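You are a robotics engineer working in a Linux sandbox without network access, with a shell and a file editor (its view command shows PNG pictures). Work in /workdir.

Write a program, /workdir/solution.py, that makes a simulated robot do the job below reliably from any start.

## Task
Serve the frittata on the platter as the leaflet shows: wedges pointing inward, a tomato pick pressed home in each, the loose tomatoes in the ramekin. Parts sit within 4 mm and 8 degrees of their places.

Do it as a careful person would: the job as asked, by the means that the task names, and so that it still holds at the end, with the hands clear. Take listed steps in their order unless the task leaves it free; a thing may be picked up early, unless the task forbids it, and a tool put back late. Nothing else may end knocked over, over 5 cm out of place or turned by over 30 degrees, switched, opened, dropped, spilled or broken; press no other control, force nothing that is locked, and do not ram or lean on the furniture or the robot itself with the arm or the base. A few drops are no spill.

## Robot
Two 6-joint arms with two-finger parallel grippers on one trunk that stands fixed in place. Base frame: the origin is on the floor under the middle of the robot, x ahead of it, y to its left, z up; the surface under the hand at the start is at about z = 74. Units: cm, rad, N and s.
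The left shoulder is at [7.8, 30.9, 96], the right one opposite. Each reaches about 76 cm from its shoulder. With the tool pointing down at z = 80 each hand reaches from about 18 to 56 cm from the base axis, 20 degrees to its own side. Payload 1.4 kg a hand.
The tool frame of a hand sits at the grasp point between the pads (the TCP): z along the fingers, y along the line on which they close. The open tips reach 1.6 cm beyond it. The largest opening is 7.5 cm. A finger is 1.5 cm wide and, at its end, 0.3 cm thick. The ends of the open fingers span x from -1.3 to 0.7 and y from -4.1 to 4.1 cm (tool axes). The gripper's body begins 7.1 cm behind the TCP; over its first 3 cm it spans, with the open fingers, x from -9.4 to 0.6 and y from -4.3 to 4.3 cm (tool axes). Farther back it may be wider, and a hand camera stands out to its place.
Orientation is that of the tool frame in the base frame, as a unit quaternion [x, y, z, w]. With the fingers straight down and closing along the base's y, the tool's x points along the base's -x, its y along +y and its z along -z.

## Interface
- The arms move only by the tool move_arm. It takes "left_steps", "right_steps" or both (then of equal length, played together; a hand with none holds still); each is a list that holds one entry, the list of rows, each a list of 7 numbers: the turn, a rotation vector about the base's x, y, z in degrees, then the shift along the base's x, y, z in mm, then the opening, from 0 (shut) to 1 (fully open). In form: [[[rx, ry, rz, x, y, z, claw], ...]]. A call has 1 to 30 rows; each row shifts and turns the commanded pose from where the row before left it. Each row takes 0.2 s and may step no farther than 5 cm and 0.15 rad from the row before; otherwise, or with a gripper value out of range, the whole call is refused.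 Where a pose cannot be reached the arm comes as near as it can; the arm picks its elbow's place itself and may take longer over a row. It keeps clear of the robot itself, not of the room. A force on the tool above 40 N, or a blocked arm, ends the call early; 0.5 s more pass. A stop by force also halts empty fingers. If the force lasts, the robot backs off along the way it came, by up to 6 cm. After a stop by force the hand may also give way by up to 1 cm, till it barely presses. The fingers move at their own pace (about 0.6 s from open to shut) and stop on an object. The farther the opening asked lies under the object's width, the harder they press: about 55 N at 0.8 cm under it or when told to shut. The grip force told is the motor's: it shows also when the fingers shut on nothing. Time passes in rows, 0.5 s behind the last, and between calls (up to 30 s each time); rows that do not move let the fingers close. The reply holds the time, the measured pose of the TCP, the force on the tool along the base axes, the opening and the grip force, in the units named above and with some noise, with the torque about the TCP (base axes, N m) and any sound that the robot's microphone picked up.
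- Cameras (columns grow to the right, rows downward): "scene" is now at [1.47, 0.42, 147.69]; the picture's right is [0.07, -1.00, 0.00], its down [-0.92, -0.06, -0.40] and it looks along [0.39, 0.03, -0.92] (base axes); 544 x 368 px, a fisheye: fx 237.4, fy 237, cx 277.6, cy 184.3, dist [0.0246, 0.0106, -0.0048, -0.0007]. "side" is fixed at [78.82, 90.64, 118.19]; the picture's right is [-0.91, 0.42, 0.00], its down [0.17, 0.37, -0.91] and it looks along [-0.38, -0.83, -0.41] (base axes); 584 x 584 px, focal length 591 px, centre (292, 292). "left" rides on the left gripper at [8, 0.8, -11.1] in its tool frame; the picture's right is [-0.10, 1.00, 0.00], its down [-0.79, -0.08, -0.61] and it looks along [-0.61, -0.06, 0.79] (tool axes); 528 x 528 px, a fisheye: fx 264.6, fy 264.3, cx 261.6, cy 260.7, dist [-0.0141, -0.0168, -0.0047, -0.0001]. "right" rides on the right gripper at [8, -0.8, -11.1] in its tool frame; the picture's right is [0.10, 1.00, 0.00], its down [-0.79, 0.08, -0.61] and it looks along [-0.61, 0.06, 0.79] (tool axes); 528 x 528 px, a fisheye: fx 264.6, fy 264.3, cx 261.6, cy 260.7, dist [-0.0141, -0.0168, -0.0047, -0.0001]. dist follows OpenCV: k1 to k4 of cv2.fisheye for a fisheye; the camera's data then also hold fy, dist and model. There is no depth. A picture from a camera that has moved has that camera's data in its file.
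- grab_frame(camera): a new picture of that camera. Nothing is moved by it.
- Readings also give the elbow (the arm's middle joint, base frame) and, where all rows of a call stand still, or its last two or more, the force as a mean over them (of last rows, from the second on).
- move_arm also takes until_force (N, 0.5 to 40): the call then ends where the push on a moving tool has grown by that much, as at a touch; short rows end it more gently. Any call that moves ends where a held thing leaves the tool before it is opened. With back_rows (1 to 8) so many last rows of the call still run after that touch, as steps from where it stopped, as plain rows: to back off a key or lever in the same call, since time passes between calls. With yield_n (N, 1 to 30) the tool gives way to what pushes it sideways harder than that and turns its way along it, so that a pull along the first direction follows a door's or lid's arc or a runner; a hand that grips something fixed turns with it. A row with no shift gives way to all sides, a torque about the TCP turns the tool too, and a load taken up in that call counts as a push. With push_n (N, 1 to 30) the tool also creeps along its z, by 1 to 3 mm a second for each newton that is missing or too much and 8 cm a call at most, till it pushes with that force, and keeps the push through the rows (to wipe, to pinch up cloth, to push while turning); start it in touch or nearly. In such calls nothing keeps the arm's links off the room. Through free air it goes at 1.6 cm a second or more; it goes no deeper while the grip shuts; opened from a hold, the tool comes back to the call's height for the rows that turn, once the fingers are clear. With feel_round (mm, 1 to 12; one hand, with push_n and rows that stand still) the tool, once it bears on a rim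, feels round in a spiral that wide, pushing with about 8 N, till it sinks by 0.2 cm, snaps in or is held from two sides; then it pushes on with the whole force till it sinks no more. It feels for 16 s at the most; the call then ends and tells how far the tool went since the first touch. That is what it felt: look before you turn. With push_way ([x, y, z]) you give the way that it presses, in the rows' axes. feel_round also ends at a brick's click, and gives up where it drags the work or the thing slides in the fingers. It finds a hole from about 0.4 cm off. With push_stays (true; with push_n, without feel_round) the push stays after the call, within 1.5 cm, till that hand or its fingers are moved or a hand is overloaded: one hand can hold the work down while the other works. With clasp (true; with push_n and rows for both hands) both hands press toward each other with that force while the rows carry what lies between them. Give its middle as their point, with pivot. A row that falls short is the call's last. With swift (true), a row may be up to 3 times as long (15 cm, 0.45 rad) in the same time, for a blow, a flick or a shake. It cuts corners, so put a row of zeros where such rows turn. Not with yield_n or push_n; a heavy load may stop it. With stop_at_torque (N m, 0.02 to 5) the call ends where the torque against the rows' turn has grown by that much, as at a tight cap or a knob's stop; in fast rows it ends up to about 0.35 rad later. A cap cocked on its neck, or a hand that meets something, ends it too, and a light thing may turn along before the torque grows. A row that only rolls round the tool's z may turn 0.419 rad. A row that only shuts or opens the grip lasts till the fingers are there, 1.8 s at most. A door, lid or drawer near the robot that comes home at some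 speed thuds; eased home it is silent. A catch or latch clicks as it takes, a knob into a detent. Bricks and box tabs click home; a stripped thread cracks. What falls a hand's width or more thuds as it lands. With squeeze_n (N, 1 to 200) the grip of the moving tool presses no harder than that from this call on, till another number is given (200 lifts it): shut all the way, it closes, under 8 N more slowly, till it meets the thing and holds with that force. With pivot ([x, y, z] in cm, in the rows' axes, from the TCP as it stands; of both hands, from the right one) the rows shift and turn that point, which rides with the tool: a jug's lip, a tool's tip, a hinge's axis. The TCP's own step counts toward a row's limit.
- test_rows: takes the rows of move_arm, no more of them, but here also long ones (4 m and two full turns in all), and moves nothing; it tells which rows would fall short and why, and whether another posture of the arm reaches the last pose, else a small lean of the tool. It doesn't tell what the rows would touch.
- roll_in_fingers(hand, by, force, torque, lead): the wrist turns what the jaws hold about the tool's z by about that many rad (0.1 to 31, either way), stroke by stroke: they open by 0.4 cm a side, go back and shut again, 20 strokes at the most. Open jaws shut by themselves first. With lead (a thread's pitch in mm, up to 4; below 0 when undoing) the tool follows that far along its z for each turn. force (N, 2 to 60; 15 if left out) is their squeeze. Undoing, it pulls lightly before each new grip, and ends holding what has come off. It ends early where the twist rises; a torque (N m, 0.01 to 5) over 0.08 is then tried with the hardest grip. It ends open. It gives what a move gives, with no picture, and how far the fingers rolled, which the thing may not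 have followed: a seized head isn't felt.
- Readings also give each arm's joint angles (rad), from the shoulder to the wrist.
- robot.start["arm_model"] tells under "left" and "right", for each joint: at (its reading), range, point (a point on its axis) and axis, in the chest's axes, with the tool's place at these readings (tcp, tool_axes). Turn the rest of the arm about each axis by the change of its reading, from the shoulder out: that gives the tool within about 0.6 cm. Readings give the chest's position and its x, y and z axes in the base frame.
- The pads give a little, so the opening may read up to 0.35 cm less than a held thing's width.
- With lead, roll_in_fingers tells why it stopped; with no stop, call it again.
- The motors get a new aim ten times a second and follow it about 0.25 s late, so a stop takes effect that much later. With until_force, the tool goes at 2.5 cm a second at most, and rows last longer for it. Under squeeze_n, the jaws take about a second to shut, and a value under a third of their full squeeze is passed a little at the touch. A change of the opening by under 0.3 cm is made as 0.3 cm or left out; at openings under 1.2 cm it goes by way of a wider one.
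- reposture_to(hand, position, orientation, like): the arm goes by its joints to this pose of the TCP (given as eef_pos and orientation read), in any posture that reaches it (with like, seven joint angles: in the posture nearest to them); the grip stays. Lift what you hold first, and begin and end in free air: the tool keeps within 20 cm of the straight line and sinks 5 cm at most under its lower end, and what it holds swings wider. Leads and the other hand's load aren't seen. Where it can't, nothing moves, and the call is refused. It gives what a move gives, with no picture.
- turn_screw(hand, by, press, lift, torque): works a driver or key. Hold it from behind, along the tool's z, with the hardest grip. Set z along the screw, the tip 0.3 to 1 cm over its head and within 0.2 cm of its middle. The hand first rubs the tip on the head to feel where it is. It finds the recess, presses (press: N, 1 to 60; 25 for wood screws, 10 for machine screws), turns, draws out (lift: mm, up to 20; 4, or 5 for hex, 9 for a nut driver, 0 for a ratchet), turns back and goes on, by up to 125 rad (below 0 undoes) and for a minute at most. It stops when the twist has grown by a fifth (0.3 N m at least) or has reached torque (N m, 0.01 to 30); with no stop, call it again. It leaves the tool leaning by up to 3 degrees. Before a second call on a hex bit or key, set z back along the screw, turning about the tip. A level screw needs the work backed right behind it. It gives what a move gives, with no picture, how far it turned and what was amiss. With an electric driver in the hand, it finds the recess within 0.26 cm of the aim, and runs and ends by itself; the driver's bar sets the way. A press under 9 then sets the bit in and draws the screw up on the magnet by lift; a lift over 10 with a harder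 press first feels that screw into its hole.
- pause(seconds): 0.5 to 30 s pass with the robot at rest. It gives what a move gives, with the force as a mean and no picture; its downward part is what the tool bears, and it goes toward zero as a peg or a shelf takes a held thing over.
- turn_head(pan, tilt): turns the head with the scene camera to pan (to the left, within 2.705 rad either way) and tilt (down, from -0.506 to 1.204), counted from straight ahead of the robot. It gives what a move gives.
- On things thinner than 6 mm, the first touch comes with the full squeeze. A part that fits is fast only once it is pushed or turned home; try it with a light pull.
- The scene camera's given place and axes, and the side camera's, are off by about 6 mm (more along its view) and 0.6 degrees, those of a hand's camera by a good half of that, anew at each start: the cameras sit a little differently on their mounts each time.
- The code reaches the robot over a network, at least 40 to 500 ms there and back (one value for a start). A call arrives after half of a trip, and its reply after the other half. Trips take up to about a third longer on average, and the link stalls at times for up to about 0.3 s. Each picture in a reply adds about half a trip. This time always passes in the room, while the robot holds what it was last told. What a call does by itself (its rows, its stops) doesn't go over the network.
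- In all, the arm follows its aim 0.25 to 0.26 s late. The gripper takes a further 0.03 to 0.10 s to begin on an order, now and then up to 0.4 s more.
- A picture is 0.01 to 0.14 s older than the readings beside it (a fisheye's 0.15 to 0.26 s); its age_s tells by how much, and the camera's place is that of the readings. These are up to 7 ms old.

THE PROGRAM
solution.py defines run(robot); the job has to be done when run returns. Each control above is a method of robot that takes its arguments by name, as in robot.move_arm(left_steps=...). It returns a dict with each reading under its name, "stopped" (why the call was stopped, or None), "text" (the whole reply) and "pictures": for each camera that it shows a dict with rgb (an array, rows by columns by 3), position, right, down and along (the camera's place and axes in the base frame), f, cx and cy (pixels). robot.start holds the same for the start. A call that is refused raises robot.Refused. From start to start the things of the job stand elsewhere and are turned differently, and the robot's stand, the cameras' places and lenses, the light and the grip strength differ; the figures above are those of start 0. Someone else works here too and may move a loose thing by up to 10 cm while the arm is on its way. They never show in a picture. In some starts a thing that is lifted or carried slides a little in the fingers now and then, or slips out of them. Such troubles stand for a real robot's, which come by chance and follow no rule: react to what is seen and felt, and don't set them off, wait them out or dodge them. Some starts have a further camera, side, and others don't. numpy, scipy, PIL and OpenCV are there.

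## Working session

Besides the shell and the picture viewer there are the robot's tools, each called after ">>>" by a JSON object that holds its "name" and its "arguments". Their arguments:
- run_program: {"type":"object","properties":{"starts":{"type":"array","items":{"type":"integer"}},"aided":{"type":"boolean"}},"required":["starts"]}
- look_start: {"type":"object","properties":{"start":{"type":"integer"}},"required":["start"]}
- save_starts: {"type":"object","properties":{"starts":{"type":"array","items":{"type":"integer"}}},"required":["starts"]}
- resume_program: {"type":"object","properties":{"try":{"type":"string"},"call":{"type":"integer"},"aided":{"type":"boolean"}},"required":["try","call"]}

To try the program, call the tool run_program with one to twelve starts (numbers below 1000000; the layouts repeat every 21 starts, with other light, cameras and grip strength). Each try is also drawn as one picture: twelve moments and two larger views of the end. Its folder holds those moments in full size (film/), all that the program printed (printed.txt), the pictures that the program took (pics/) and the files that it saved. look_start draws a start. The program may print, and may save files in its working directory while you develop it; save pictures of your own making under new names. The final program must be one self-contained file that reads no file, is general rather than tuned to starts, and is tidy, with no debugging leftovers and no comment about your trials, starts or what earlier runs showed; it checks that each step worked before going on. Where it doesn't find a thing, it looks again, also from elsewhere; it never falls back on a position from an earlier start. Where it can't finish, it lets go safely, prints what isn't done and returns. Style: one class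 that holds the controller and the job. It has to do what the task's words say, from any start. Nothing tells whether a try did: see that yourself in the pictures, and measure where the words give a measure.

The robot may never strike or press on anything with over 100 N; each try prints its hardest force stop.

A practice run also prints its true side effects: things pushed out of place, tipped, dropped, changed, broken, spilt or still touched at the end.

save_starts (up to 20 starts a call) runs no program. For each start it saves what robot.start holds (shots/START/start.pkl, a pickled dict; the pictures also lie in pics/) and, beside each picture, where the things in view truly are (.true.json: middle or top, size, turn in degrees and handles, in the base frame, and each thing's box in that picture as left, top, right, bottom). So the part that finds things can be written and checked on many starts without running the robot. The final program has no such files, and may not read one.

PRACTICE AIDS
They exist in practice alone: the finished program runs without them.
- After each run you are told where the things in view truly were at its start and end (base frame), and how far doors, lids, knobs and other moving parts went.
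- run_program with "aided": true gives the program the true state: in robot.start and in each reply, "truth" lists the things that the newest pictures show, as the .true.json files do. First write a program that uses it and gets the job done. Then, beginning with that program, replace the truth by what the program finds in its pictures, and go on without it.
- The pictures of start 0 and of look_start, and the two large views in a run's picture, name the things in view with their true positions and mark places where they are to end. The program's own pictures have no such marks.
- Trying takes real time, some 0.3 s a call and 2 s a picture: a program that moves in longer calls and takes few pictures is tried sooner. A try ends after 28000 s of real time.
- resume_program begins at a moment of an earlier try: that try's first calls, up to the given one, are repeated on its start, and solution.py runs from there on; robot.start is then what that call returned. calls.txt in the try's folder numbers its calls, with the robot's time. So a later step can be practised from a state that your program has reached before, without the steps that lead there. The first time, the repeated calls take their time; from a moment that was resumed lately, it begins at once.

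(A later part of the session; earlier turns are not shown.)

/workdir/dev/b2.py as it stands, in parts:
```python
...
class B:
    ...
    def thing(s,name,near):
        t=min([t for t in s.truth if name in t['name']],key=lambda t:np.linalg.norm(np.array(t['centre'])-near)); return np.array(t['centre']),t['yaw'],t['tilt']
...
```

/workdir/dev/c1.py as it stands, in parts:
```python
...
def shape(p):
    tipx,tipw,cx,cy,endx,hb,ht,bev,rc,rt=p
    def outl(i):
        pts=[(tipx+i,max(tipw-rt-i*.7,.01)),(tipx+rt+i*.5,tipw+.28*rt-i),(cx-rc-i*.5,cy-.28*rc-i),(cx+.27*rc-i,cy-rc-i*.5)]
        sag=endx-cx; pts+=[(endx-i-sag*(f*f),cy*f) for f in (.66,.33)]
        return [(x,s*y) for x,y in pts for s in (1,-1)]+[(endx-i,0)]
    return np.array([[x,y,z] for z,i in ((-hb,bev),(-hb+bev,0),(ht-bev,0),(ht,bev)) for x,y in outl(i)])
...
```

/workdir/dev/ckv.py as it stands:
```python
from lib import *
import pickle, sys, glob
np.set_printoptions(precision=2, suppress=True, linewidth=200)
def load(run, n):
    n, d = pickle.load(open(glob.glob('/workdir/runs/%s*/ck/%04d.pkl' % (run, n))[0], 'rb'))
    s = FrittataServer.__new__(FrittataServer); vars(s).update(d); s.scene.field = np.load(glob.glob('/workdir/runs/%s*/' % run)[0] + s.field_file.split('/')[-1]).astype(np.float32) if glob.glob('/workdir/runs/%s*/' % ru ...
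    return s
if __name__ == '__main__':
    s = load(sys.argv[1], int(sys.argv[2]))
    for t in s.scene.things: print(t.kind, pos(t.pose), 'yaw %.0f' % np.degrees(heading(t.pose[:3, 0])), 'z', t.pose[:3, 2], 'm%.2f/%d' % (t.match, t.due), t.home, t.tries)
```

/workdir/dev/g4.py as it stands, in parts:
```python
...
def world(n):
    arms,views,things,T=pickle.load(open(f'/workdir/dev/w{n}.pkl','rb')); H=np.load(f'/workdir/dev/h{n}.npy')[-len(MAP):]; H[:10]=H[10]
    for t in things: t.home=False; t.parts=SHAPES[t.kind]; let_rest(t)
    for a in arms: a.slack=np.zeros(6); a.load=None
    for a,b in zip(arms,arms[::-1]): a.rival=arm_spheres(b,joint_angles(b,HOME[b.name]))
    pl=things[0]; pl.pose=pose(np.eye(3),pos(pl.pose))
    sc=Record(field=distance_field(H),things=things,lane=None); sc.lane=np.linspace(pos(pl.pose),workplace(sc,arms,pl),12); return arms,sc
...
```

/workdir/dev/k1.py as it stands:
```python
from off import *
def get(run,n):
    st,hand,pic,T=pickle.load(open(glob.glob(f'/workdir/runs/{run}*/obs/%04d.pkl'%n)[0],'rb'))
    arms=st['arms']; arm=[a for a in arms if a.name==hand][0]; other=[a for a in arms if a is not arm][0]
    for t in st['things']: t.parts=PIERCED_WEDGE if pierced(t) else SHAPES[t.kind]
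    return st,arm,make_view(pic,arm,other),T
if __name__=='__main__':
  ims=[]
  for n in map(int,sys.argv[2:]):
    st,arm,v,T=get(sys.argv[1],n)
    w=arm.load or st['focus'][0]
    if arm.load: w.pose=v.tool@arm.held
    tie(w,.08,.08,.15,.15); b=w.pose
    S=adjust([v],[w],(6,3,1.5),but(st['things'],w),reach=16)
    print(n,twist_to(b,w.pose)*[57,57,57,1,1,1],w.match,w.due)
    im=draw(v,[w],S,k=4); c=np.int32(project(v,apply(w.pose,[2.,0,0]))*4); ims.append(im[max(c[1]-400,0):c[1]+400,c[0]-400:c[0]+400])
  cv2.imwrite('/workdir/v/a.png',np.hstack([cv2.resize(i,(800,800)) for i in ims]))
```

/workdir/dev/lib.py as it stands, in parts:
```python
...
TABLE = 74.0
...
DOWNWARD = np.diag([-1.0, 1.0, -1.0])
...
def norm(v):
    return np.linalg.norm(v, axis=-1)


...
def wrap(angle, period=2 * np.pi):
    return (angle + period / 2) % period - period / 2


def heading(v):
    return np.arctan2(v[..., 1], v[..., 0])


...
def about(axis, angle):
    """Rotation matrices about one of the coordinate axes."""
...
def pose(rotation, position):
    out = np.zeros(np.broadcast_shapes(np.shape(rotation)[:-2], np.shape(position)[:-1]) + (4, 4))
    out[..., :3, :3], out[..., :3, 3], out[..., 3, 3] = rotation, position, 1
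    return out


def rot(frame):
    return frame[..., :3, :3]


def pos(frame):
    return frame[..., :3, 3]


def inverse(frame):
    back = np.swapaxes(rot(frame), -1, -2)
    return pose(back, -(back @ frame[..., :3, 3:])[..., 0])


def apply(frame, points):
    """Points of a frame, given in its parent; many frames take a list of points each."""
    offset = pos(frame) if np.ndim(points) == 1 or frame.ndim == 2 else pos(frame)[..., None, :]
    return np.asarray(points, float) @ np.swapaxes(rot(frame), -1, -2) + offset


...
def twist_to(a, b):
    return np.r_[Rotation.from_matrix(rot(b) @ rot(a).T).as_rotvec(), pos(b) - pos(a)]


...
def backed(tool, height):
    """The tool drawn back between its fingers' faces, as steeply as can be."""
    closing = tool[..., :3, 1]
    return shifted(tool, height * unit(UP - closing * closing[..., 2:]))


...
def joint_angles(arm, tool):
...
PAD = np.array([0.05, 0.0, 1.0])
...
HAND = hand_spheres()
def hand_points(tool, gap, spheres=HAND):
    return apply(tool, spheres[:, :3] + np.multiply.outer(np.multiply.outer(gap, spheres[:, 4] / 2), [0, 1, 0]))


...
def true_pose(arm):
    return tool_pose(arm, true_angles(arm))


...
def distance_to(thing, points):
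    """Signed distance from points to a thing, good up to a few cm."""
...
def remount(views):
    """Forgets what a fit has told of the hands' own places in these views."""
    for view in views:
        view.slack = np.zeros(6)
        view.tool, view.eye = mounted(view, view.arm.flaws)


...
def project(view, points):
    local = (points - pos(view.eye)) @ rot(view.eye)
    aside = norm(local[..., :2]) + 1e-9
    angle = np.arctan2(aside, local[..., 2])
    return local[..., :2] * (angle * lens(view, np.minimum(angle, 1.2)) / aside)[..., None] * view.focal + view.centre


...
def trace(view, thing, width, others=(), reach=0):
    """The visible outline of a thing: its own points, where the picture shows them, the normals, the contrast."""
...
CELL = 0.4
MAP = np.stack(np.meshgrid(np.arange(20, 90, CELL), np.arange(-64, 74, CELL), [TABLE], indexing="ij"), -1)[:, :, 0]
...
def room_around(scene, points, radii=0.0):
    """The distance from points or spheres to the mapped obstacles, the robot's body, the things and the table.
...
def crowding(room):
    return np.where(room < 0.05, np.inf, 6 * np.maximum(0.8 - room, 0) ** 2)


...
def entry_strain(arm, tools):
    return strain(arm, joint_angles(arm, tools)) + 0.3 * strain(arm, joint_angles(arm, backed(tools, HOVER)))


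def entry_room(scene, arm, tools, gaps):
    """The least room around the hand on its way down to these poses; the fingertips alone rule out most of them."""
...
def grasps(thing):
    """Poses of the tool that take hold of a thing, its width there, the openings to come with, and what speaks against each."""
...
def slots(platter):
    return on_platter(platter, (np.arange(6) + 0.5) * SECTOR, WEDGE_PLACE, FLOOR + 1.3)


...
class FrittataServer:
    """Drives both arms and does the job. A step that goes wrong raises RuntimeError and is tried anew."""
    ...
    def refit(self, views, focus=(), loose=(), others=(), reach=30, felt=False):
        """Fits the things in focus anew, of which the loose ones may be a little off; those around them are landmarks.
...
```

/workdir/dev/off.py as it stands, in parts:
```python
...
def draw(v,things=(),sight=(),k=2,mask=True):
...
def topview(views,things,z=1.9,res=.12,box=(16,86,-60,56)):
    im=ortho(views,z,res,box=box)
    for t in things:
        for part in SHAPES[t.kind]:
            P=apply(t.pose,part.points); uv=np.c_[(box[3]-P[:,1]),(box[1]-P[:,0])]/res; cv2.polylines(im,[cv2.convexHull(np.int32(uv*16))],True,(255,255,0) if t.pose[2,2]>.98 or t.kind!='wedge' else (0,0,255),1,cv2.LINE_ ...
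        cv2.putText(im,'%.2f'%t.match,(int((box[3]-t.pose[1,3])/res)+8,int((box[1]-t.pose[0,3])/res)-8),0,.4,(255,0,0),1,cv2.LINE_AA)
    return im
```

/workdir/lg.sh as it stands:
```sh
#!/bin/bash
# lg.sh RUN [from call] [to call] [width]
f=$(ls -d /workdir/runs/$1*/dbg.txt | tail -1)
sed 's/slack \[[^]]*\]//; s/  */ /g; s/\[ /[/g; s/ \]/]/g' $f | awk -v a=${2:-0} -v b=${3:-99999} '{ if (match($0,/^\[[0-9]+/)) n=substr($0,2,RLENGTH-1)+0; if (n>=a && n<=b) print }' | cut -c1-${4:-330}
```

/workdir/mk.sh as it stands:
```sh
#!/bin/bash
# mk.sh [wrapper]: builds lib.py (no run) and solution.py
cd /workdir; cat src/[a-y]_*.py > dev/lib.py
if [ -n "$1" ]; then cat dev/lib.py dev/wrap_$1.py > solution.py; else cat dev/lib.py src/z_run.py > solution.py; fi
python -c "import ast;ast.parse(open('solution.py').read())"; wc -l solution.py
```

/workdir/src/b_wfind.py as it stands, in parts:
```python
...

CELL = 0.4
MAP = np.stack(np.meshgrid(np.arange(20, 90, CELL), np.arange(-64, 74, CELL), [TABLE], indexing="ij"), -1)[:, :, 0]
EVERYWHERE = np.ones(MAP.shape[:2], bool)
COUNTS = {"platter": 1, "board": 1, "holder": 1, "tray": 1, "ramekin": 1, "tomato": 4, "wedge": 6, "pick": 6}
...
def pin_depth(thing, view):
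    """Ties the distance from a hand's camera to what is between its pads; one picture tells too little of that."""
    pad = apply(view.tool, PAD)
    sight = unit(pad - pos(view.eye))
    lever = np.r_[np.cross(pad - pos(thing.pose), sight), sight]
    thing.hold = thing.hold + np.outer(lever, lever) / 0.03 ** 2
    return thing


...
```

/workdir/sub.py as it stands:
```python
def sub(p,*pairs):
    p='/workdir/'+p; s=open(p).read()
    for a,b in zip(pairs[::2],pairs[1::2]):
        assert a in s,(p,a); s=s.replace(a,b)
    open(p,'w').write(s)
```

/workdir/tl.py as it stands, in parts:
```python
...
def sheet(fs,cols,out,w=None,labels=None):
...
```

```bash
cd /workdir/dev; cat > k5.py <<'E'
from g4 import *
def show(scene,arm,t):
    print('pick',pos(t.pose),t.pose[:3,2])
    o=grasps(t); c=o.costs+entry_strain(arm,o.tools); ok=np.isfinite(c)
    room=np.full(len(c),-9.); room[ok]=entry_room(scene,arm,o.tools[ok],o.gaps[ok]); tot=c+crowding(room)
    for w in np.unique(o.widths):
        k=o.widths==w; i=np.flatnonzero(k)[tot[k].argmin()]
        R = rot(o.tools[i]) @ DOWNWARD; bank = np.arcsin(R[2, 1]); yaw = heading(R[:, 1]) - np.pi / 2; m = (about(2, yaw) @ about(0, bank)).T @ R
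        if np.isfinite(tot[i]): print('  w',w,'feasible',np.isfinite(tot[k]).sum(),'best %.1f'%tot[i],'own %.1f room %.2f'%(o.costs[i],room[i]),'gap %.1f'%o.gaps[i],'ybt',np.degrees([wrap(yaw), bank, np.arctan2(m[2, 0], m[0, 0])]).round(),'pad',apply(o.tools[i],PAD)-pos(t.pose),'elbow %.2f'%joint_angles(arm,o.tools[i])[2])
if __name__=='__main__':
  for n in map(int,sys.argv[1:]):
    arms,scene=world(n)
    for t in scene.things:
        if t.kind=='pick' and t.pose[0,3]>70: print(n,end=' '); show(scene,arms[1],t)
E
python k5.py $(seq 0 19); python - <<'E'
from g4 import *
ims=[]
for n in (6,13,14,0):
    D,arms,views,T=load(n); a,scene=world(n)
    for v in views:
        v.arm.flaws=[b for b in a if b.name==v.arm.name][0].flaws
    remount(views)
    im=topview(views,[t for t in scene.things if t.kind=='pick'],z=1.0,res=.06,box=(62,88,-46,-16))
    P=np.stack(np.meshgrid(np.arange(88,62,-.06),np.arange(-16,-46,-.06),[0],indexing='ij'),-1)[:,:,0]
    for z,c in((1.5,(255,0,255)),(6,(0,255,255))):
        f=ndimage.map_coordinates(scene.field,((P.reshape(-1,3)+[0,0,TABLE+z]-MAP[0,0])/CELL).T,order=1,mode='nearest').reshape(P.shape[:2]); im[np.abs(f)<.04]=c
    ims.append(im)
sheet(ims,4,'../v/a.png',labels=[6,13,14,0])
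E
```

```text
0 pick [ 74.65 -30.6   75.21] [ 0.87 -0.45 -0.19]
  w 0.15 feasible 284 best 8.0 own 7.2 room 0.49 gap 1.8 ybt [-27.  24.  42.] pad [-2.54  1.3   0.54] elbow 0.62
  w 2.3 feasible 3 best 11.5 own 8.4 room 0.15 gap 3.2 ybt [-37.  32.  42.] pad [ 0.   -0.17  0.49] elbow 0.48
6 pick [ 77.95 -29.23  75.23] [-0.96 -0.01 -0.26]
  w 2.3 feasible 5 best 8.8 own 4.7 room 0.30 gap 3.2 ybt [ 1.  8. 55.] pad [-0.35 -0.05  0.49] elbow 0.29
13 pick [ 78.88 -30.06  75.18] [ 0.73  0.65 -0.21]
  w 0.15 feasible 27 best 12.1 own 8.5 room 0.18 gap 1.1 ybt [ 12. -16.  55.] pad [-2.12 -1.88  0.6 ] elbow 0.39
14 pick [ 78.13 -35.36  75.17] [-0.82  0.51 -0.25]
```

View /workdir/v/a.png

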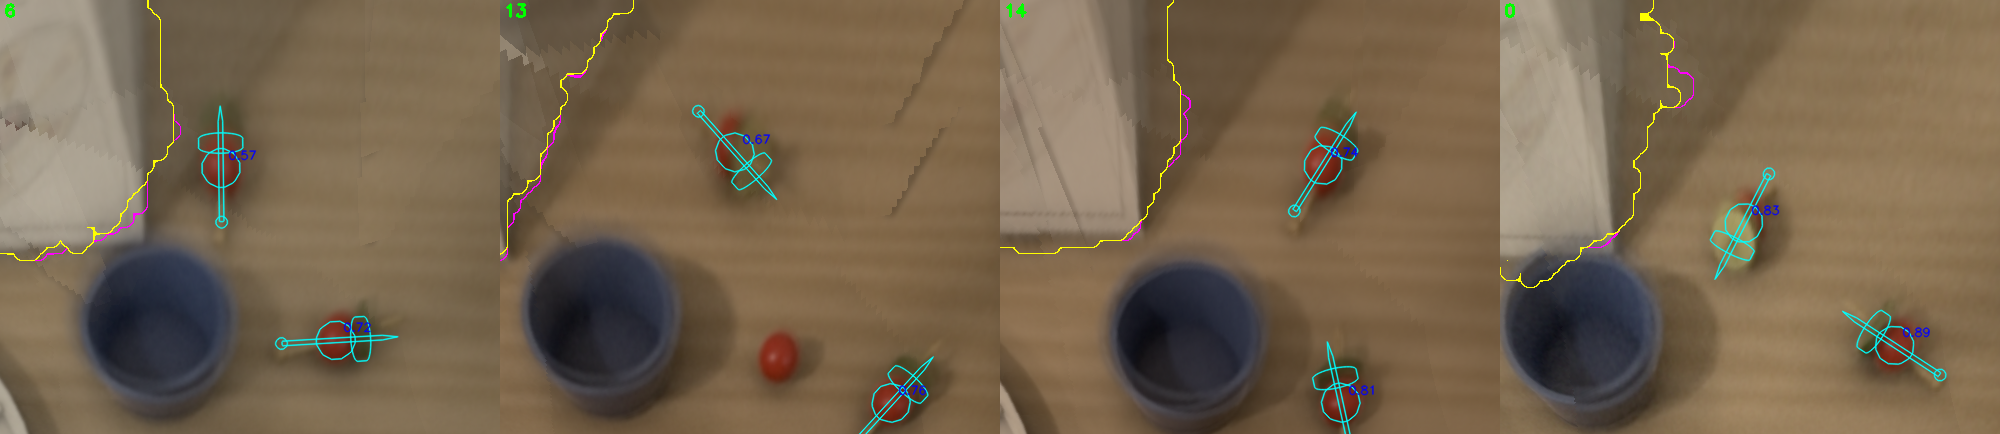

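```bash
cd /workdir/dev; sed -i 's/print(n,end=. .); show(scene,arms\[1\],t)/print(n,end=" "); show(Record(things=[t],field=scene.field,lane=None),arms[1],t)/' k5.py; python k5.py 0 6 13 14; cat g4.py | head -20
```

```text
0 pick [ 74.65 -30.6   75.21] [ 0.87 -0.45 -0.19]
  w 0.15 feasible 1054 best 7.0 own 6.3 room 0.51 gap 1.8 ybt [-27.   0.  55.] pad [-2.54  1.3   0.54] elbow 0.60
  w 2.3 feasible 316 best 5.2 own 3.0 room 0.33 gap 4.0 ybt [-17.   8.  53.] pad [0. 0. 0.] elbow 0.44
6 pick [ 77.95 -29.23  75.23] [-0.96 -0.01 -0.26]
  w 0.45 feasible 24 best 10.4 own 8.2 room 0.27 gap 1.4 ybt [ 1.  0. 51.] pad [-2.89 -0.04 -0.38] elbow 0.54
  w 2.3 feasible 68 best 7.7 own 4.4 room 0.36 gap 3.2 ybt [-19.  16.  53.] pad [-0.29 -0.    0.17] elbow 0.31
13 pick [ 78.88 -30.06  75.18] [ 0.73  0.65 -0.21]
  w 0.15 feasible 130 best 9.6 own 8.3 room 0.39 gap 1.8 ybt [ 42. -32.  53.] pad [-2.12 -1.88  0.6 ] elbow 0.54
14 pick [ 78.13 -35.36  75.17] [-0.82  0.51 -0.25]
  w 0.45 feasible 9 best 12.5 own 8.9 room 0.27 gap 2.1 ybt [-12.   0.  51.] pad [-2.46  1.54 -0.32] elbow 0.34
  w 2.3 feasible 6 best 8.1 own 5.8 room 0.37 gap 3.2 ybt [-32.  24.  53.] pad [-0.36  0.08  0.47] elbow 0.39
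from off import *
from g1 import ybt
def world(n):
    arms,views,things,T=pickle.load(open(f'/workdir/dev/w{n}.pkl','rb')); H=np.load(f'/workdir/dev/h{n}.npy')[-len(MAP):]; H[:10]=H[10]
    for t in things: t.home=False; t.parts=SHAPES[t.kind]; let_rest(t)
    for a in arms: a.slack=np.zeros(6); a.load=None
    for a,b in zip(arms,arms[::-1]): a.rival=arm_spheres(b,joint_angles(b,HOME[b.name]))
    pl=things[0]; pl.pose=pose(np.eye(3),pos(pl.pose))
    sc=Record(field=distance_field(H),things=things,lane=None); sc.lane=np.linspace(pos(pl.pose),workplace(sc,arms,pl),12); return arms,sc
if __name__=='__main__':
  for n in map(int,sys.argv[1:]):
    arms,scene=world(n); L,R=arms; pl=scene.things[0]; t0=time.time(); out=[]
    for t in scene.things:
        if t.kind in FIXTURES: continue
        arm=L if t.kind=='wedge' else R
        places={'wedge':choice(slots(pl)[2:3]),'ramekin':ramekin_places(pl)}.get(t.kind)
        p=None if on_its_side(t) else plan_grasp(scene,arm,t,places); s='%s%.1f'%(t.kind[0],p.cost) if p else t.kind[0]+'-'
        if not p or p.cost>5:
            p=plan_grasp(scene,arm,t,spare_places(scene,arm,arm,t)); s+='/S%.1f'%p.cost if p else '/S-'
            if not p and t.kind=='wedge':
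```

```bash
cd /workdir; for r in 043_start6 043_start9 043_start14 043_start16 033_start18; do ./lg.sh $r | grep "fingers\|TAKE" | awk '/TAKE/{k=$5; p=""} /fingers 0.00 (14|21)/{ if (k!="pick") printf "%s:%s>%s%s ", substr(k,1,1), p, $(NF-1), $NF } /fingers/{p=$(NF-1)}'; echo; done | tr -d '(' | sed 's/,>/>/g'
```

```text
w:5.04>4.82,12.2) r:0.46>0.4,23.5) w:5.06>4.8,12.3) w:5.04>4.8,12.4) w:5.04>4.8,12.6) w:5.04>1.58,0.2) w:5.04>4.8,12.1) w:5.04>4.8,12.4) w:4.93>4.82,10.6) w:5.06>4.84,12.5) w:4.99>4.86,9.1) w:4.93>4.84,11.3) w:5.06>4.82,11.9) w:5.06>4.82,11.5) w:4.73>4.75,11.9) w:4.99>4.75,12.4) w:4.99>4.8,13.4) w:5.04>4.8,11.8) 
w:5.05>4.84,11.8) w:5.02>4.87,8.8) r:0.46>0.41,20.7) w:5.02>4.81,12.1) w:5.05>4.81,10.3) w:5.05>4.81,11.6) w:5.05>4.81,11.3) w:5.05>4.81,11.4) w:5.05>4.84,10.8) w:4.99>4.81,11.8) w:5.05>4.81,11.2) w:5.05>4.81,11.2) w:5.05>4.84,11.2) w:5.05>4.84,11.0) w:5.05>4.81,11.5) w:5.05>4.84,11.1) w:4.99>4.87,8.9) w:5.02>4.84,11.8) w:4.99>4.78,12.4) w:5.05>4.81,11.8) w:5.05>4.81,11.6) w:3.28>3.19,11.8) w:5.05>4.84,12.0) w:5.02>4.9,8.8) w:5.08>4.87,11.9) w:5.02>4.81,11.9) w:5.05>4.84,11.6) w:5.05>4.93,10.0) w:4.99>4.81,12.3) w:5.05>4.81,11.9) w:3.42>3.31,11.1) w:5.13>5.02,10.1) w:3.71>3.57,8.8) w:5.05>4.84,11.8) w:5.02>4.87,8.6) 
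r:0.46>0.4,24.1) w:5.04>4.81,13.3) w:5.14>5.06,13.0) w:5.0>4.87,9.2) w:5.02>4.87,9.0) w:5.03>4.88,9.0) w:5.03>4.9,9.4) w:5.03>4.8,13.4) w:5.04>4.82,13.1) w:4.99>4.86,10.0) w:5.02>4.87,9.4) w:2.54>2.46,12.7) w:5.02>4.88,9.0) w:5.02>4.87,8.3) w:5.03>4.9,9.6) w:5.0>4.88,9.5) w:5.12>5.05,13.0) w:5.03>4.8,12.8) w:5.04>4.9,8.5) w:5.04>4.81,13.2) w:5.05>4.82,13.2) w:5.06>4.81,12.8) w:4.79>4.79,8.5) w:5.02>4.79,13.1) 
w:5.04>4.89,8.2) r:0.44>0.4,23.7) w:5.04>4.81,13.0) w:5.04>4.81,12.6) w:5.04>4.81,12.4) w:5.06>4.83,12.4) w:5.06>4.81,12.4) w:5.04>4.81,11.8) w:5.04>4.81,13.1) w:5.04>4.81,13.1) w:5.04>4.81,12.5) w:5.04>4.81,12.2) w:5.04>4.81,12.0) w:5.04>4.81,12.4) w:5.04>4.81,12.9) w:5.04>4.83,12.7) w:5.0>4.87,10.0) w:5.04>4.87,8.6) w:5.04>4.94,10.0) w:5.0>4.85,9.4) w:5.02>4.87,8.6) w:2.54>2.46,11.7) w:5.02>4.89,10.1) w:5.04>4.81,12.8) w:5.04>4.81,12.9) w:5.04>4.81,12.9) w:5.04>4.81,12.1) w:5.04>4.81,12.6) w:5.04>4.81,12.7) w:3.4>3.4,9.3) 
```

```bash
cd /workdir; ./lg.sh 043_start9 | grep "PRINT" | cut -c1-120; ./lg.sh 043_start6 354 367 230 | grep -v "settle"; ./lg.sh 043_start6 425 439 230 | grep -v "settle"
```

```text
[702 1770s] PRINT trying again: the wedge cannot be set down as it is held
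[818 2047s] PRINT trying again: the wedge cannot be set down as it is held
[1109 2777s] PRINT trying again: the pick has shifted
[1122 2815s] PRINT trying again: the pick is not seen in the hand
[1132 2845s] PRINT trying again: the pick is not where it was
[1231 3122s] PRINT trying again: the wedge is not where it was
[1240 3145s] PRINT trying again: the pick is not where it was
[1596 4081s] PRINT the frittata is served
[354 863s] INSPECT wedge d [0.02 0.07 1.12 0.03 0.25 0.01] m0.81/194 local [-0.24 0.06 0.01] 1 platter [42.96 -2.94 73.99] 1.3 elev [79, 56]
[354 863s] STEP 14 {'ramekin': 1, 'tomato': 4, 'wedge': 1, 'pick': 0} 0 real 747
[354 863s] TAKE left wedge [44.99 35.75 76.55] gap 6.4 cost 1.8 ybt [24. 0. 23.] at [4.03 0. 0.3]
[357 876s] obs l | wedge [45.02 35.87 76.53] 23.2 d[-0.09 0.03 -0.4 0.04 0.12 -0.02] m0.99/100 true [45.0, 35.8, 76.5] 23.0/0
[360 883s] fingers 5.01 (5.04, 2.6)
[362 884s] fingers 0.00 14 (4.8, 12.4)
[363 884s] obs l | wedge [45.12 35.92 76.49] 23.8 d[-0.03 0.02 0.51 0.09 0.05 -0.04] m0.93/90 true [45.0, 35.8, 76.5] 24.0/0
[364 888s] SET_DOWN
[364 888s] release [50.72 1.78 76.09] 31.3 gap 6.6 cost 1.8
[366 894s] obs l | platter [42.96 -2.94 73.99] 1.3 d[0. 0. 0. 0. 0. 0.] m1.00/38 true [43.0, -3.0, 74.8] -89.0/0 | HELD [3.95 0.01 0.07] at [50.95 2.55 79.28] d[0.81 -0.89 -0.2 0. -0.01 0.09] m0.95/88 b22 true [50.8, 2.5, 79.5] 31
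[366 894s] PRINT trying again: the wedge cannot be set down as it is held
[366 894s] STEP 15 {'ramekin': 1, 'tomato': 4, 'wedge': 2, 'pick': 0} 0 real 775
[366 894s] RECOVER
[367 897s] LAY_ASIDE
[367 897s] SET_DOWN
[367 897s] release [35. 40. 75.27] 105.9 gap 6.6 cost 1.3
[425 1026s] INSPECT wedge d [-0.04 -0.03 0.64 0.14 0.08 0.02] m0.95/200 local [-0.11 -0.09 0.02] 0 platter [43.05 -3.07 73.99] 1.3 elev [74, 56]
[425 1026s] STEP 17 {'ramekin': 1, 'tomato': 4, 'wedge': 3, 'pick': 0} 0 real 896
[425 1026s] TAKE left wedge [68.24 35.92 75.9] gap 7.3 cost 0.5 ybt [30. 3. 39.] at [3.08 0. -0.1]
[427 1034s] obs l | wedge [68.16 36.13 76.11] -149.2 d[1.57 0.18 0.53 -0.08 0.2 0.21] m0.91/100 true [68.3, 35.8, 76.0] -150.0/10
[431 1043s] fingers 4.95 (4.99, 3.8)
[433 1044s] fingers 0.00 14 (4.86, 9.1)
[434 1044s] obs l | wedge [67.76 36.61 76.05] -137.8 d[1.96 3.29 10.69 -0.4 0.49 -0.06] m0.77/81 true [68.4, 35.8, 76.0] -149.0/10
[435 1048s] SET_DOWN
[435 1048s] release [42.84 6.01 76.1] 91.3 gap 6.7 cost 2.2
[438 1059s] obs l | platter [43.05 -3.07 73.99] 1.3 d[0. 0. 0. 0. 0. 0.] m0.86/90 true [43.0, -3.0, 74.8] -89.0/0 | HELD [-1.62 0.75 3.48] at [42.81 6.87 80.16] d[-0.57 3.14 0.36 0.14 0.02 0.17] m0.86/77 b55 true [42.1, 6.7, 80.5]
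[438 1059s] PRINT trying again: the wedge cannot be set down as it is held
[438 1059s] STEP 18 {'ramekin': 1, 'tomato': 4, 'wedge': 4, 'pick': 0} 0 real 926
[438 1059s] RECOVER
[439 1063s] LAY_ASIDE
[439 1063s] SET_DOWN
[439 1063s] release [35. 40. 75.52] 136.2 gap 6.7 cost 9.4
```

```bash
cd /workdir/dev; cat > k6.py <<'E'
from k1 import *
from ckv import load
ims=[]
for n in map(int,sys.argv[2:]):
    st,arm,v,T=get(sys.argv[1],n)
    s=FrittataServer.__new__(FrittataServer); s.arms=st['arms']; s.scene=Record(things=st['things']); s.platter=st['platter']; s.lost=[]
    w=st['focus'][0]; b=w.pose
    s.refit([v],[w],[w],[],12,True)
    print(n,twist_to(b,w.pose)*[57,57,57,1,1,1],w.match,w.due)
    S=[(0,0,trace(v,w,1.2))]
    im=draw(v,[w],S,k=4); c=np.int32(project(v,apply(w.pose,[1.,0,0]))*4); ims.append(im[max(c[1]-400,0):c[1]+400,c[0]-400:c[0]+400])
cv2.imwrite('/workdir/v/a.png',np.hstack([cv2.resize(i,(700,700)) for i in ims]))
E
python k6.py 043_start6 434 363
python - <<'E'
from k1 import *
from ckv import load
s=load('043_start6',366); arm=s.left
slot=min(slots(s.platter),key=lambda f:norm(pos(f)-[50.7,1.8,76]))
tool=slot@inverse(arm.held); print(entry_strain(arm,tool[None]),joint_angles(arm,tool),arm.gap)
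for sp in (1.8,1.2,.7):
    print(sp,entry_room(s.scene,arm,tool[None],arm.gap+sp))
    P=hand_points(tool,arm.gap+sp); r=room_around(s.scene,P,HAND[:,3]); i=r.argmin(); print(r[i],HAND[i],P[i],[(t.kind,distance_to(t,P[i][None])[0].round(2)) for t in s.scene.things if distance_to(t,P[i][None])[0]<2])
E
```

```text
434 [ 1.2   5.55 12.2  -0.43  0.54 -0.24] 0.7792207792207793 77
363 [-0.01  0.    0.48  0.04  0.03 -0.03] 0.9325842696629213 89
[inf] [-0.53  1.26  0.38  1.33  0.34  1.04] 4.8
1.8 [0.68]
0.6801009895427766 [ 0.  -0.3  1.6  0.  -1. ] [56.21  0.89 76.1 ] [('platter', np.float64(0.68))]
1.2 [0.73]
0.7255799081021447 [ 0.  -0.3  1.6  0.  -1. ] [56.06  1.14 76.1 ] [('platter', np.float64(0.73))]
0.7 [0.76]
0.7630522193024384 [ 0.  -0.3  1.6  0.  -1. ] [55.93  1.36 76.11] [('platter', np.float64(0.76))]
```

View /workdir/v/a.png

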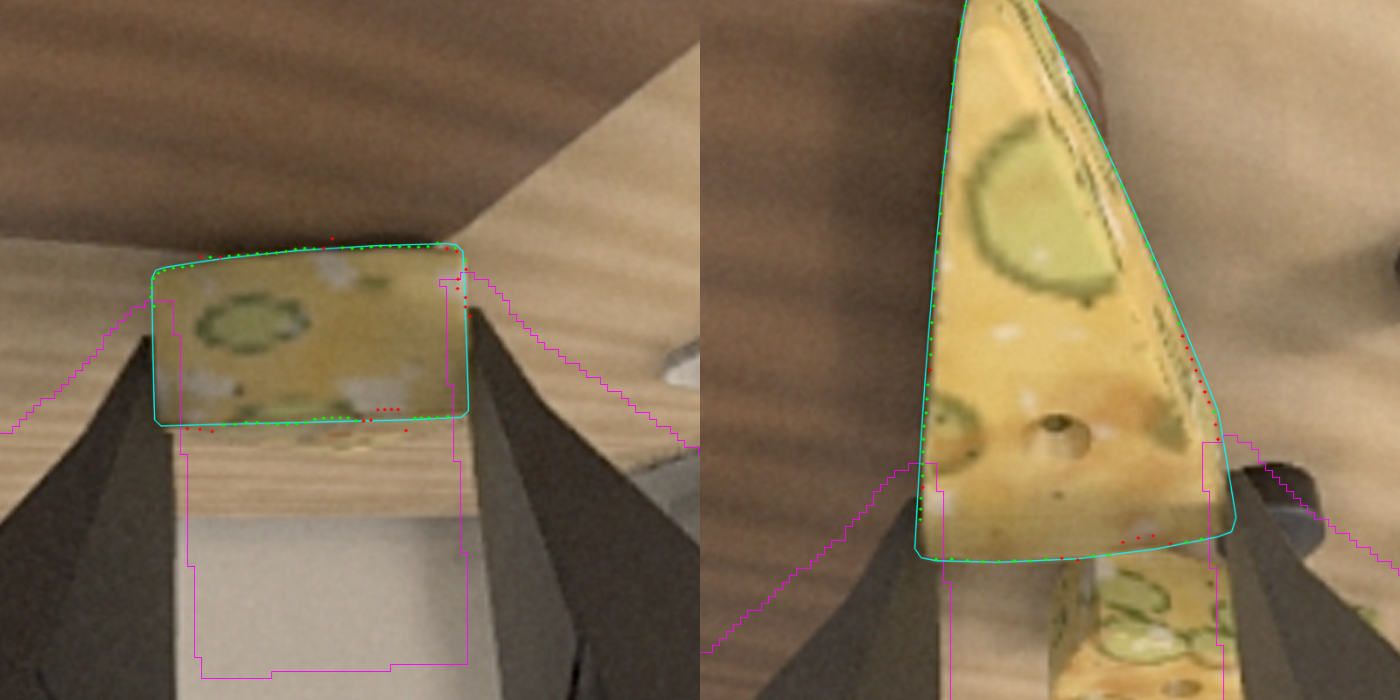

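```bash
cd /workdir/dev; cat k3.py; python - <<'E'
from k1 import *
from ckv import load
for n,at in ((702,None),(818,None)):
    s=load('043_start9',n); arm=s.left
    p=pos(true_pose(arm)@arm.held); slot=min(slots(s.platter),key=lambda f:norm(pos(f)-p))
    tool=slot@inverse(arm.held); print(pos(slot),entry_strain(arm,tool[None]),joint_angles(arm,tool),joint_angles(arm,backed(tool,4.5)),arm.gap)
    for sp in (.7,):
        print(sp,entry_room(s.scene,arm,tool[None],arm.gap+sp))
        P=hand_points(tool,arm.gap+sp); r=room_around(s.scene,P,HAND[:,3]); i=r.argmin(); print(r[i],HAND[i],P[i],[(t.kind,distance_to(t,P[i][None])[0].round(2)) for t in s.scene.things if distance_to(t,P[i][None])[0]<2])
E
cd ..; ./lg.sh 043_start9 688 702 230 | grep -v "settle"; ./lg.sh 043_start9 804 818 230 | grep -v "settle"
```

```text
from k1 import *
import lib
class S(FrittataServer):
    def __init__(s,st,v): s.arms=st['arms']; s.left,s.right=s.arms; s.scene=Record(things=st['things']); s.platter=st['platter']; s.lost=[]; s.v=v
    def look(s,arm): arm.reading=s.v.reading; return s.v
def err(s,w,T):
    tp=[u for u in T if 'platter' in u['name']]; off=(pos(s.platter.pose)-tp[0]['centre']+.8*UP)*[1,1,0] if tp else np.array([0,.25,0])
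    m=[u for u in T if 'wedge' in u['name']]
    if not m: return np.full(4,np.nan)
    u=min(m,key=lambda u:norm(np.array(u['centre'])-pos(w.pose))); d=pos(w.pose)-u['centre']-off
    if norm(d)>2: return np.full(4,np.nan)
    return np.r_[d@about(2,heading(w.pose[:3,0])),np.degrees(wrap(heading(w.pose[:3,0])-np.radians(u['yaw'])))]
R=[]
for run in sys.argv[1:]:
    held=None; line=''; rec=None
    for f in sorted(glob.glob(f'/workdir/runs/{run}/obs/*.pkl')):
        n=int(f[-8:-4]); st=pickle.load(open(f,'rb')); arm=[a for a in st[0]['arms'] if a.name==st[1]][0]
        felt=not arm.load and arm.squeeze>5 and st[0]['focus'] and st[0]['focus'][0].kind=='wedge' and arm.name=='left' and not on_its_side(st[0]['focus'][0])
        hover=not arm.load and arm.squeeze<1 and st[0]['focus'] and st[0]['focus'][0].kind=='wedge' and arm.name=='left' and not on_its_side(st[0]['focus'][0])
        if hover:
            st,arm,v,T=get(run,n); s=S(st,v); w=st['focus'][0]; eb=err(s,w,T)
            try: s.observe(arm,[w],[w]); last=(w.pose,arm.slack,eb)
            except RuntimeError: last=None
            held=None; continue
        if not (felt or (arm.load and arm.load.kind=='wedge' and held is not None)): held=None; continue
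        st,arm,v,T=get(run,n); s=S(st,v)
        try:
            if felt:
                w=st['focus'][0]; w.pose,arm.slack,eb=last; sg=np.sign((pos(w.pose)-pos(v.eye))@w.pose[:3,0]); e0=err(s,w,T); s.observe(arm,[w],[w],12,felt=True); held=centred(arm,w,inverse(true_pose(arm))@w.pose)
                rec=dict(run=run,n=n,sg=sg,gap=arm.gap,e0=e0,eb=eb,e=[err(s,w,T)],plat=[False]); R.append(rec)
            else:
                arm.held=held; s.observe(arm,st['focus']); held=arm.held; rec['e'].append(err(s,arm.load,T)); rec['plat'].append(bool(st['focus']))
        except RuntimeError as e: held=None
if '-v' in sys.argv or 1:
    for r in R:
        if r['plat'][-1]: print(r['run'][9:],r['n'],'%+d %.1f'%(r['sg'],r['gap']),r['eb'][:1],r['e0'][:1],*[e[:3] for e in r['e']],file=open('/tmp/k3_%s.txt'%sys.argv[1],'a'))
A=np.array([[r['sg']*r['eb'][0],r['sg']*r['e0'][0],r['sg']*r['e'][0][0],r['sg']*r['e'][-1][0],*r['e'][-1][1:]] for r in R if r['plat'][-1]])
print(len(A),'mean',np.nanmean(A,0),'rms',np.sqrt(np.nanmean(A**2,0)))
[42.57 10.63 76.09] [0.] [-0.66  0.98  1.11  1.25  0.45 -0.63] [-0.68  0.88  1.12  1.35  0.44 -0.61] 4.81
0.7 [-0.15]
-0.1505624684223264 [-7.5   0.   -4.5   0.15 -1.  ] [41.04  5.51 77.98] [('ramekin', np.float64(-0.0)), ('tomato', np.float64(1.86))]
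[42.8  10.57 76.1 ] [inf] [-0.42  0.72  1.41  1.12  0.2   2.03] [-0.42  0.64  1.35  1.26  0.2   2.03] 4.9
0.7 [1.38]
1.3834566987664374 [ 0.55 -0.3   1.6   0.   -1.  ] [45.82 13.45 76.13] [('platter', np.float64(1.38))]
[688 1734s] PARK
[692 1742s] INSPECT wedge d [0. 0. -0. 0.02 -0. -0.] m0.56/188 local [0. -0. 0.] 0 platter [42.64 1.55 73.99] 0.5 elev [76, 54]
[692 1742s] STEP 25 {'ramekin': 1, 'tomato': 4, 'wedge': 1, 'pick': 0} 0 real 1868
[692 1742s] TAKE left wedge [41.71 33.35 76.55] gap 7.3 cost 2.1 ybt [42. -7. -11.] at [4.75 0. 0.3]
[695 1757s] obs l | wedge [41.71 33.29 76.61] -146.7 d[0.11 1.08 -0.06 0. -0.05 0.05] m0.88/100 true [41.8, 33.2, 76.5] -146.0/16
[698 1764s] fingers 4.96 (4.99, 3.2)
[700 1766s] fingers 0.00 14 (4.78, 12.4)
[701 1766s] obs l | wedge [41.72 33.1 76.58] -146.0 d[-7.67 -11.96 -2.73 0.01 -0.2 -0.02] m0.94/52 true [41.8, 33.2, 76.6] -146.0/16
[702 1770s] SET_DOWN
[702 1770s] PRINT trying again: the wedge cannot be set down as it is held
[702 1770s] STEP 26 {'ramekin': 1, 'tomato': 4, 'wedge': 2, 'pick': 0} 0 real 1892
[702 1770s] RECOVER
[702 1770s] LAY_ASIDE
[702 1770s] SET_DOWN
[702 1770s] release [35. 46. 75.27] -73.5 gap 6.6 cost 0.7
[804 2018s] fingers 6.64 (6.64, 0.2)
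[806 2020s] obs l | wedge [35.05 45.89 76.4] 110.4 d[6.33 0.26 -2.19 0.05 -0.11 -0.24] m0.84/100 true [35.4, 45.2, 75.3] 113.0/0
[806 2020s] STEP 30 {'ramekin': 1, 'tomato': 4, 'wedge': 4, 'pick': 0} 0 real 2107
[806 2020s] TAKE left wedge [35.05 45.89 76.4] gap 6.4 cost 0.3 ybt [111. -1. -21.] at [3.44 0. -0.1]
[808 2026s] obs l | wedge [35.37 45.68 76.37] 111.8 d[-5.57 -0.57 0.95 0.33 -0.21 -0.03] m0.91/100 true [35.4, 45.2, 75.3] 113.0/0
[811 2033s] fingers 4.97 (5.02, 3.3)
[813 2035s] fingers 0.00 14 (4.9, 8.8)
[814 2035s] obs l | wedge [34.91 45.9 76.39] 109.3 d[-11.06 -3.65 -2.64 -0.46 0.22 0.02] m0.91/85 true [35.6, 45.1, 75.3] 111.0/1
[815 2039s] SET_DOWN
[815 2039s] release [42.8 10.57 76.1] 90.3 gap 6.7 cost 1.8
[818 2047s] obs l | platter [42.86 1.49 74.] 0.3 d[0. 0. 0. 0. 0. 0.] m0.93/54 true [43.3, 1.5, 74.8] -89.0/0 | HELD [3.29 -0. 1.03] at [42.6 11.7 80.3] d[2.19 2.87 -0.08 -0.07 0. 0.03] m1.00/84 b13 true [42.8, 11.8, 79.1] 92.0/32
[818 2047s] PRINT trying again: the wedge cannot be set down as it is held
[818 2047s] STEP 31 {'ramekin': 1, 'tomato': 4, 'wedge': 4, 'pick': 0} 0 real 2129
[818 2047s] RECOVER
[818 2047s] LAY_ASIDE
[818 2047s] SET_DOWN
[818 2047s] release [35. 46. 75.27] 119.8 gap 6.7 cost 0.7
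```

```bash
cd /workdir; python - <<'E'
from sub import sub
sub('src/b_wfind.py','''    """Ties the distance from a hand's camera to what is between its pads; one picture tells too little of that."""''','''    """Ties the turn of what is between a hand's pads and its distance from the camera; one picture may tell too little of them."""''',
'''    thing.hold = thing.hold + np.outer(lever, lever) / 0.03 ** 2
''','''    thing.hold = thing.hold + np.outer(lever, lever) / 0.03 ** 2 + np.diag([1, 1, 1, 0, 0, 0]) / TURN_TIE ** 2
''','CELL = 0.4\n','CELL = 0.4\nTURN_TIE = 0.02\n')
sub('dev/k3.py',"np.degrees(wrap(heading(w.pose[:3,0])-np.radians(u['yaw'])))]","np.degrees(wrap(heading(w.pose[:3,0])-np.radians(u['yaw']))),np.degrees(np.arccos(w.pose[2,2]))-u['tilt']]",
"import lib\n","import lib,os\nlib.TURN_TIE=float(os.environ.get('TT',.02))\n")
E
sed -i 's/np.full(4,np.nan)/np.full(5,np.nan)/g' dev/k3.py
cat >> dev/k3.py <<'E'
B=np.array([r['e'][-1][3:] for r in R if r['plat'][-1]]); print('yaw',np.sort(np.abs(B[:,0]))[::-1][:12].round(1),'tilt',np.sort(np.abs(B[:,1]))[::-1][:12].round(1))
E
./mk.sh dev; cd dev; export OMP_NUM_THREADS=1 OPENBLAS_NUM_THREADS=1; time (for t in 9 0.02; do (echo $t $(TT=$t python k3.py 043_start6 043_start9 043_start14 043_start16)) & done; wait); (for t in 0.04 0.01; do (echo $t $(TT=$t python k3.py 043_start6 043_start9 043_start14 043_start16)) & done; wait)
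```

```text
2409 solution.py
0.02 86 mean [-0.02 0.11 0.13 0.11 0.04 -0.14 0.18 -1.62] rms [0.21 0.23 0.24 0.18 0.13 0.41 0.92 5.32] yaw [4.7 2.7 2.5 2.2 2. 1.7 1.7 1.5 1.3 1.3 1.2 0.9] tilt [26. 24.6 24.1 12.1 10.5 8.7 8.4 7.9 6.3 3.6 2.2 1.7]
9 86 mean [-0.02 0.11 0.13 0.11 0.03 -0.15 0.22 -1.22] rms [0.21 0.23 0.24 0.18 0.13 0.4 0.97 5.17] yaw [4.8 3.3 2.5 2.3 1.7 1.7 1.5 1.3 1.2 1.2 1.2 1.2] tilt [26. 24.1 23. 10.2 9.1 8. 7.1 6.9 4.5 3.4 3.1 2.6]
0.04 86 mean [-0.02 0.11 0.13 0.11 0.04 -0.14 0.17 -1.53] rms [0.21 0.23 0.24 0.18 0.13 0.41 0.91 5.25] yaw [4.7 3.2 1.8 1.7 1.7 1.6 1.6 1.3 1.3 1.3 1.2 1. ] tilt [26. 24.1 23.6 11.3 9.9 8.4 7.7 7.6 6.9 3.2 2.8 2.8]
0.01 86 mean [-0.02 0.11 0.13 0.12 0.04 -0.13 0.2 -1.54] rms [0.21 0.23 0.24 0.17 0.12 0.4 0.99 5.3 ] yaw [3. 2.8 2.6 2.5 2.4 2.3 2.2 2.2 2.1 1.8 1.7 1.6] tilt [26. 24.7 24.1 12.8 10.8 8.4 8.3 7.7 6. 3.6 2. 1.6]/workdir/dev/k3.py:13: RuntimeWarning: invalid value encountered in arccos
  return np.r_[d@about(2,heading(w.pose[:3,0])),np.degrees(wrap(heading(w.pose[:3,0])-np.radians(u['yaw']))),np.degrees(np.arccos(w.pose[2,2]))-u['tilt']]
/workdir/dev/k3.py:13: RuntimeWarning: invalid value encountered in arccos
  return np.r_[d@about(2,heading(w.pose[:3,0])),np.degrees(wrap(heading(w.pose[:3,0])-np.radians(u['yaw']))),np.degrees(np.arccos(w.pose[2,2]))-u['tilt']]

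real	1m34.287s
user	3m1.763s
sys	0m2.013s
/workdir/dev/k3.py:13: RuntimeWarning: invalid value encountered in arccos
  return np.r_[d@about(2,heading(w.pose[:3,0])),np.degrees(wrap(heading(w.pose[:3,0])-np.radians(u['yaw']))),np.degrees(np.arccos(w.pose[2,2]))-u['tilt']]
/workdir/dev/k3.py:13: RuntimeWarning: invalid value encountered in arccos
  return np.r_[d@about(2,heading(w.pose[:3,0])),np.degrees(wrap(heading(w.pose[:3,0])-np.radians(u['yaw']))),np.degrees(np.arccos(w.pose[2,2]))-u['tilt']]
```

```bash
cd /workdir/dev; cat >> k3.py <<'E'
for r in R:
    if np.nanmax(np.abs(np.array(r['e'])[:,3:]))>4: print(r['run'][9:],r['n'],'%+d %.1f'%(r['sg'],r['gap']),r['e0'][2:].round(1),'|',*[e[2:].round(1) for e in r['e']])
E
export OMP_NUM_THREADS=1 OPENBLAS_NUM_THREADS=1; python -W ignore k3.py 043_start6 043_start14 043_start16 > /tmp/a1 & python -W ignore k3.py 043_start9 >/tmp/a2; wait; cat /tmp/a1 /tmp/a2
```

```text
58 mean [-0.05  0.04  0.07  0.07  0.02 -0.05  0.28 -0.18] rms [0.21 0.18 0.19 0.13 0.1  0.22 0.78 1.21]
yaw [4.7 1.5 0.9 0.8 0.7 0.7 0.7 0.7 0.6 0.6 0.6 0.6] tilt [6.3 3.6 1.7 1.7 1.6 1.5 1.4 1.2 1.2 1.2 1.  1. ]
14 491 +1 4.9 [-0.  -1.3  0. ] | [-0.  -0.5  0. ] [ -1.4   4.8 -43.8] [-1.4  3.5 -8.7] [-1.4  4.7 -6.3]
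28 mean [ 0.05  0.24  0.25  0.21  0.07 -0.33 -0.03 -4.59] rms [0.23 0.3  0.31 0.25 0.17 0.65 1.17 9.16]
yaw [2.7 2.5 2.2 2.  1.7 1.7 1.3 1.3 1.2 0.9 0.8 0.8] tilt [26.  24.6 24.1 12.1 10.5  8.7  8.4  7.9  2.2  1.7  1.5  1.4]
9 394 +1 4.8 [-0. -1.  0.] | [-0.  -0.5  0.1] [-0.8 -0.4 -8.7]
9 418 +1 4.8 [ -1.7  -1.9 -23.9] | [ -1.7  -1.9 -23.9] [ -1.6  -1.7 -24.1]
9 439 +1 4.8 [-0.3 -1.5 -4. ] | [-0.3 -0.2 -3.9] [ -0.8  -0.9 -10.5]
9 462 +1 4.8 [ -1.8  -1.4 -25. ] | [ -1.8  -1.4 -25. ] [ -1.8  -1.2 -26. ]
9 656 +1 4.9 [-0.   2.7  0. ] | [-0.   3.4  0. ] [-0.6  0.7 -8.4]
9 680 +1 4.8 [-0.3  4.2 -4. ] | [-0.3  0.4 -3.9] [ -0.9   0.  -12.1]
9 814 +1 4.9 [ 1.1  0.6 32.1] | [ 1.1 -1.7 32.2] [  1.2  -2.1 -29.1] [  1.3  -1.8 -33.6]
9 859 +1 4.8 [ -1.7  -1.3 -25. ] | [ -1.7  -3.4 -25. ] [ -1.7  -2.7 -24.6]
9 992 +1 4.8 [-0.3 -0.7 -4. ] | [-0.3  0.2 -4. ] [-0.6  0.1 -7.9]
```

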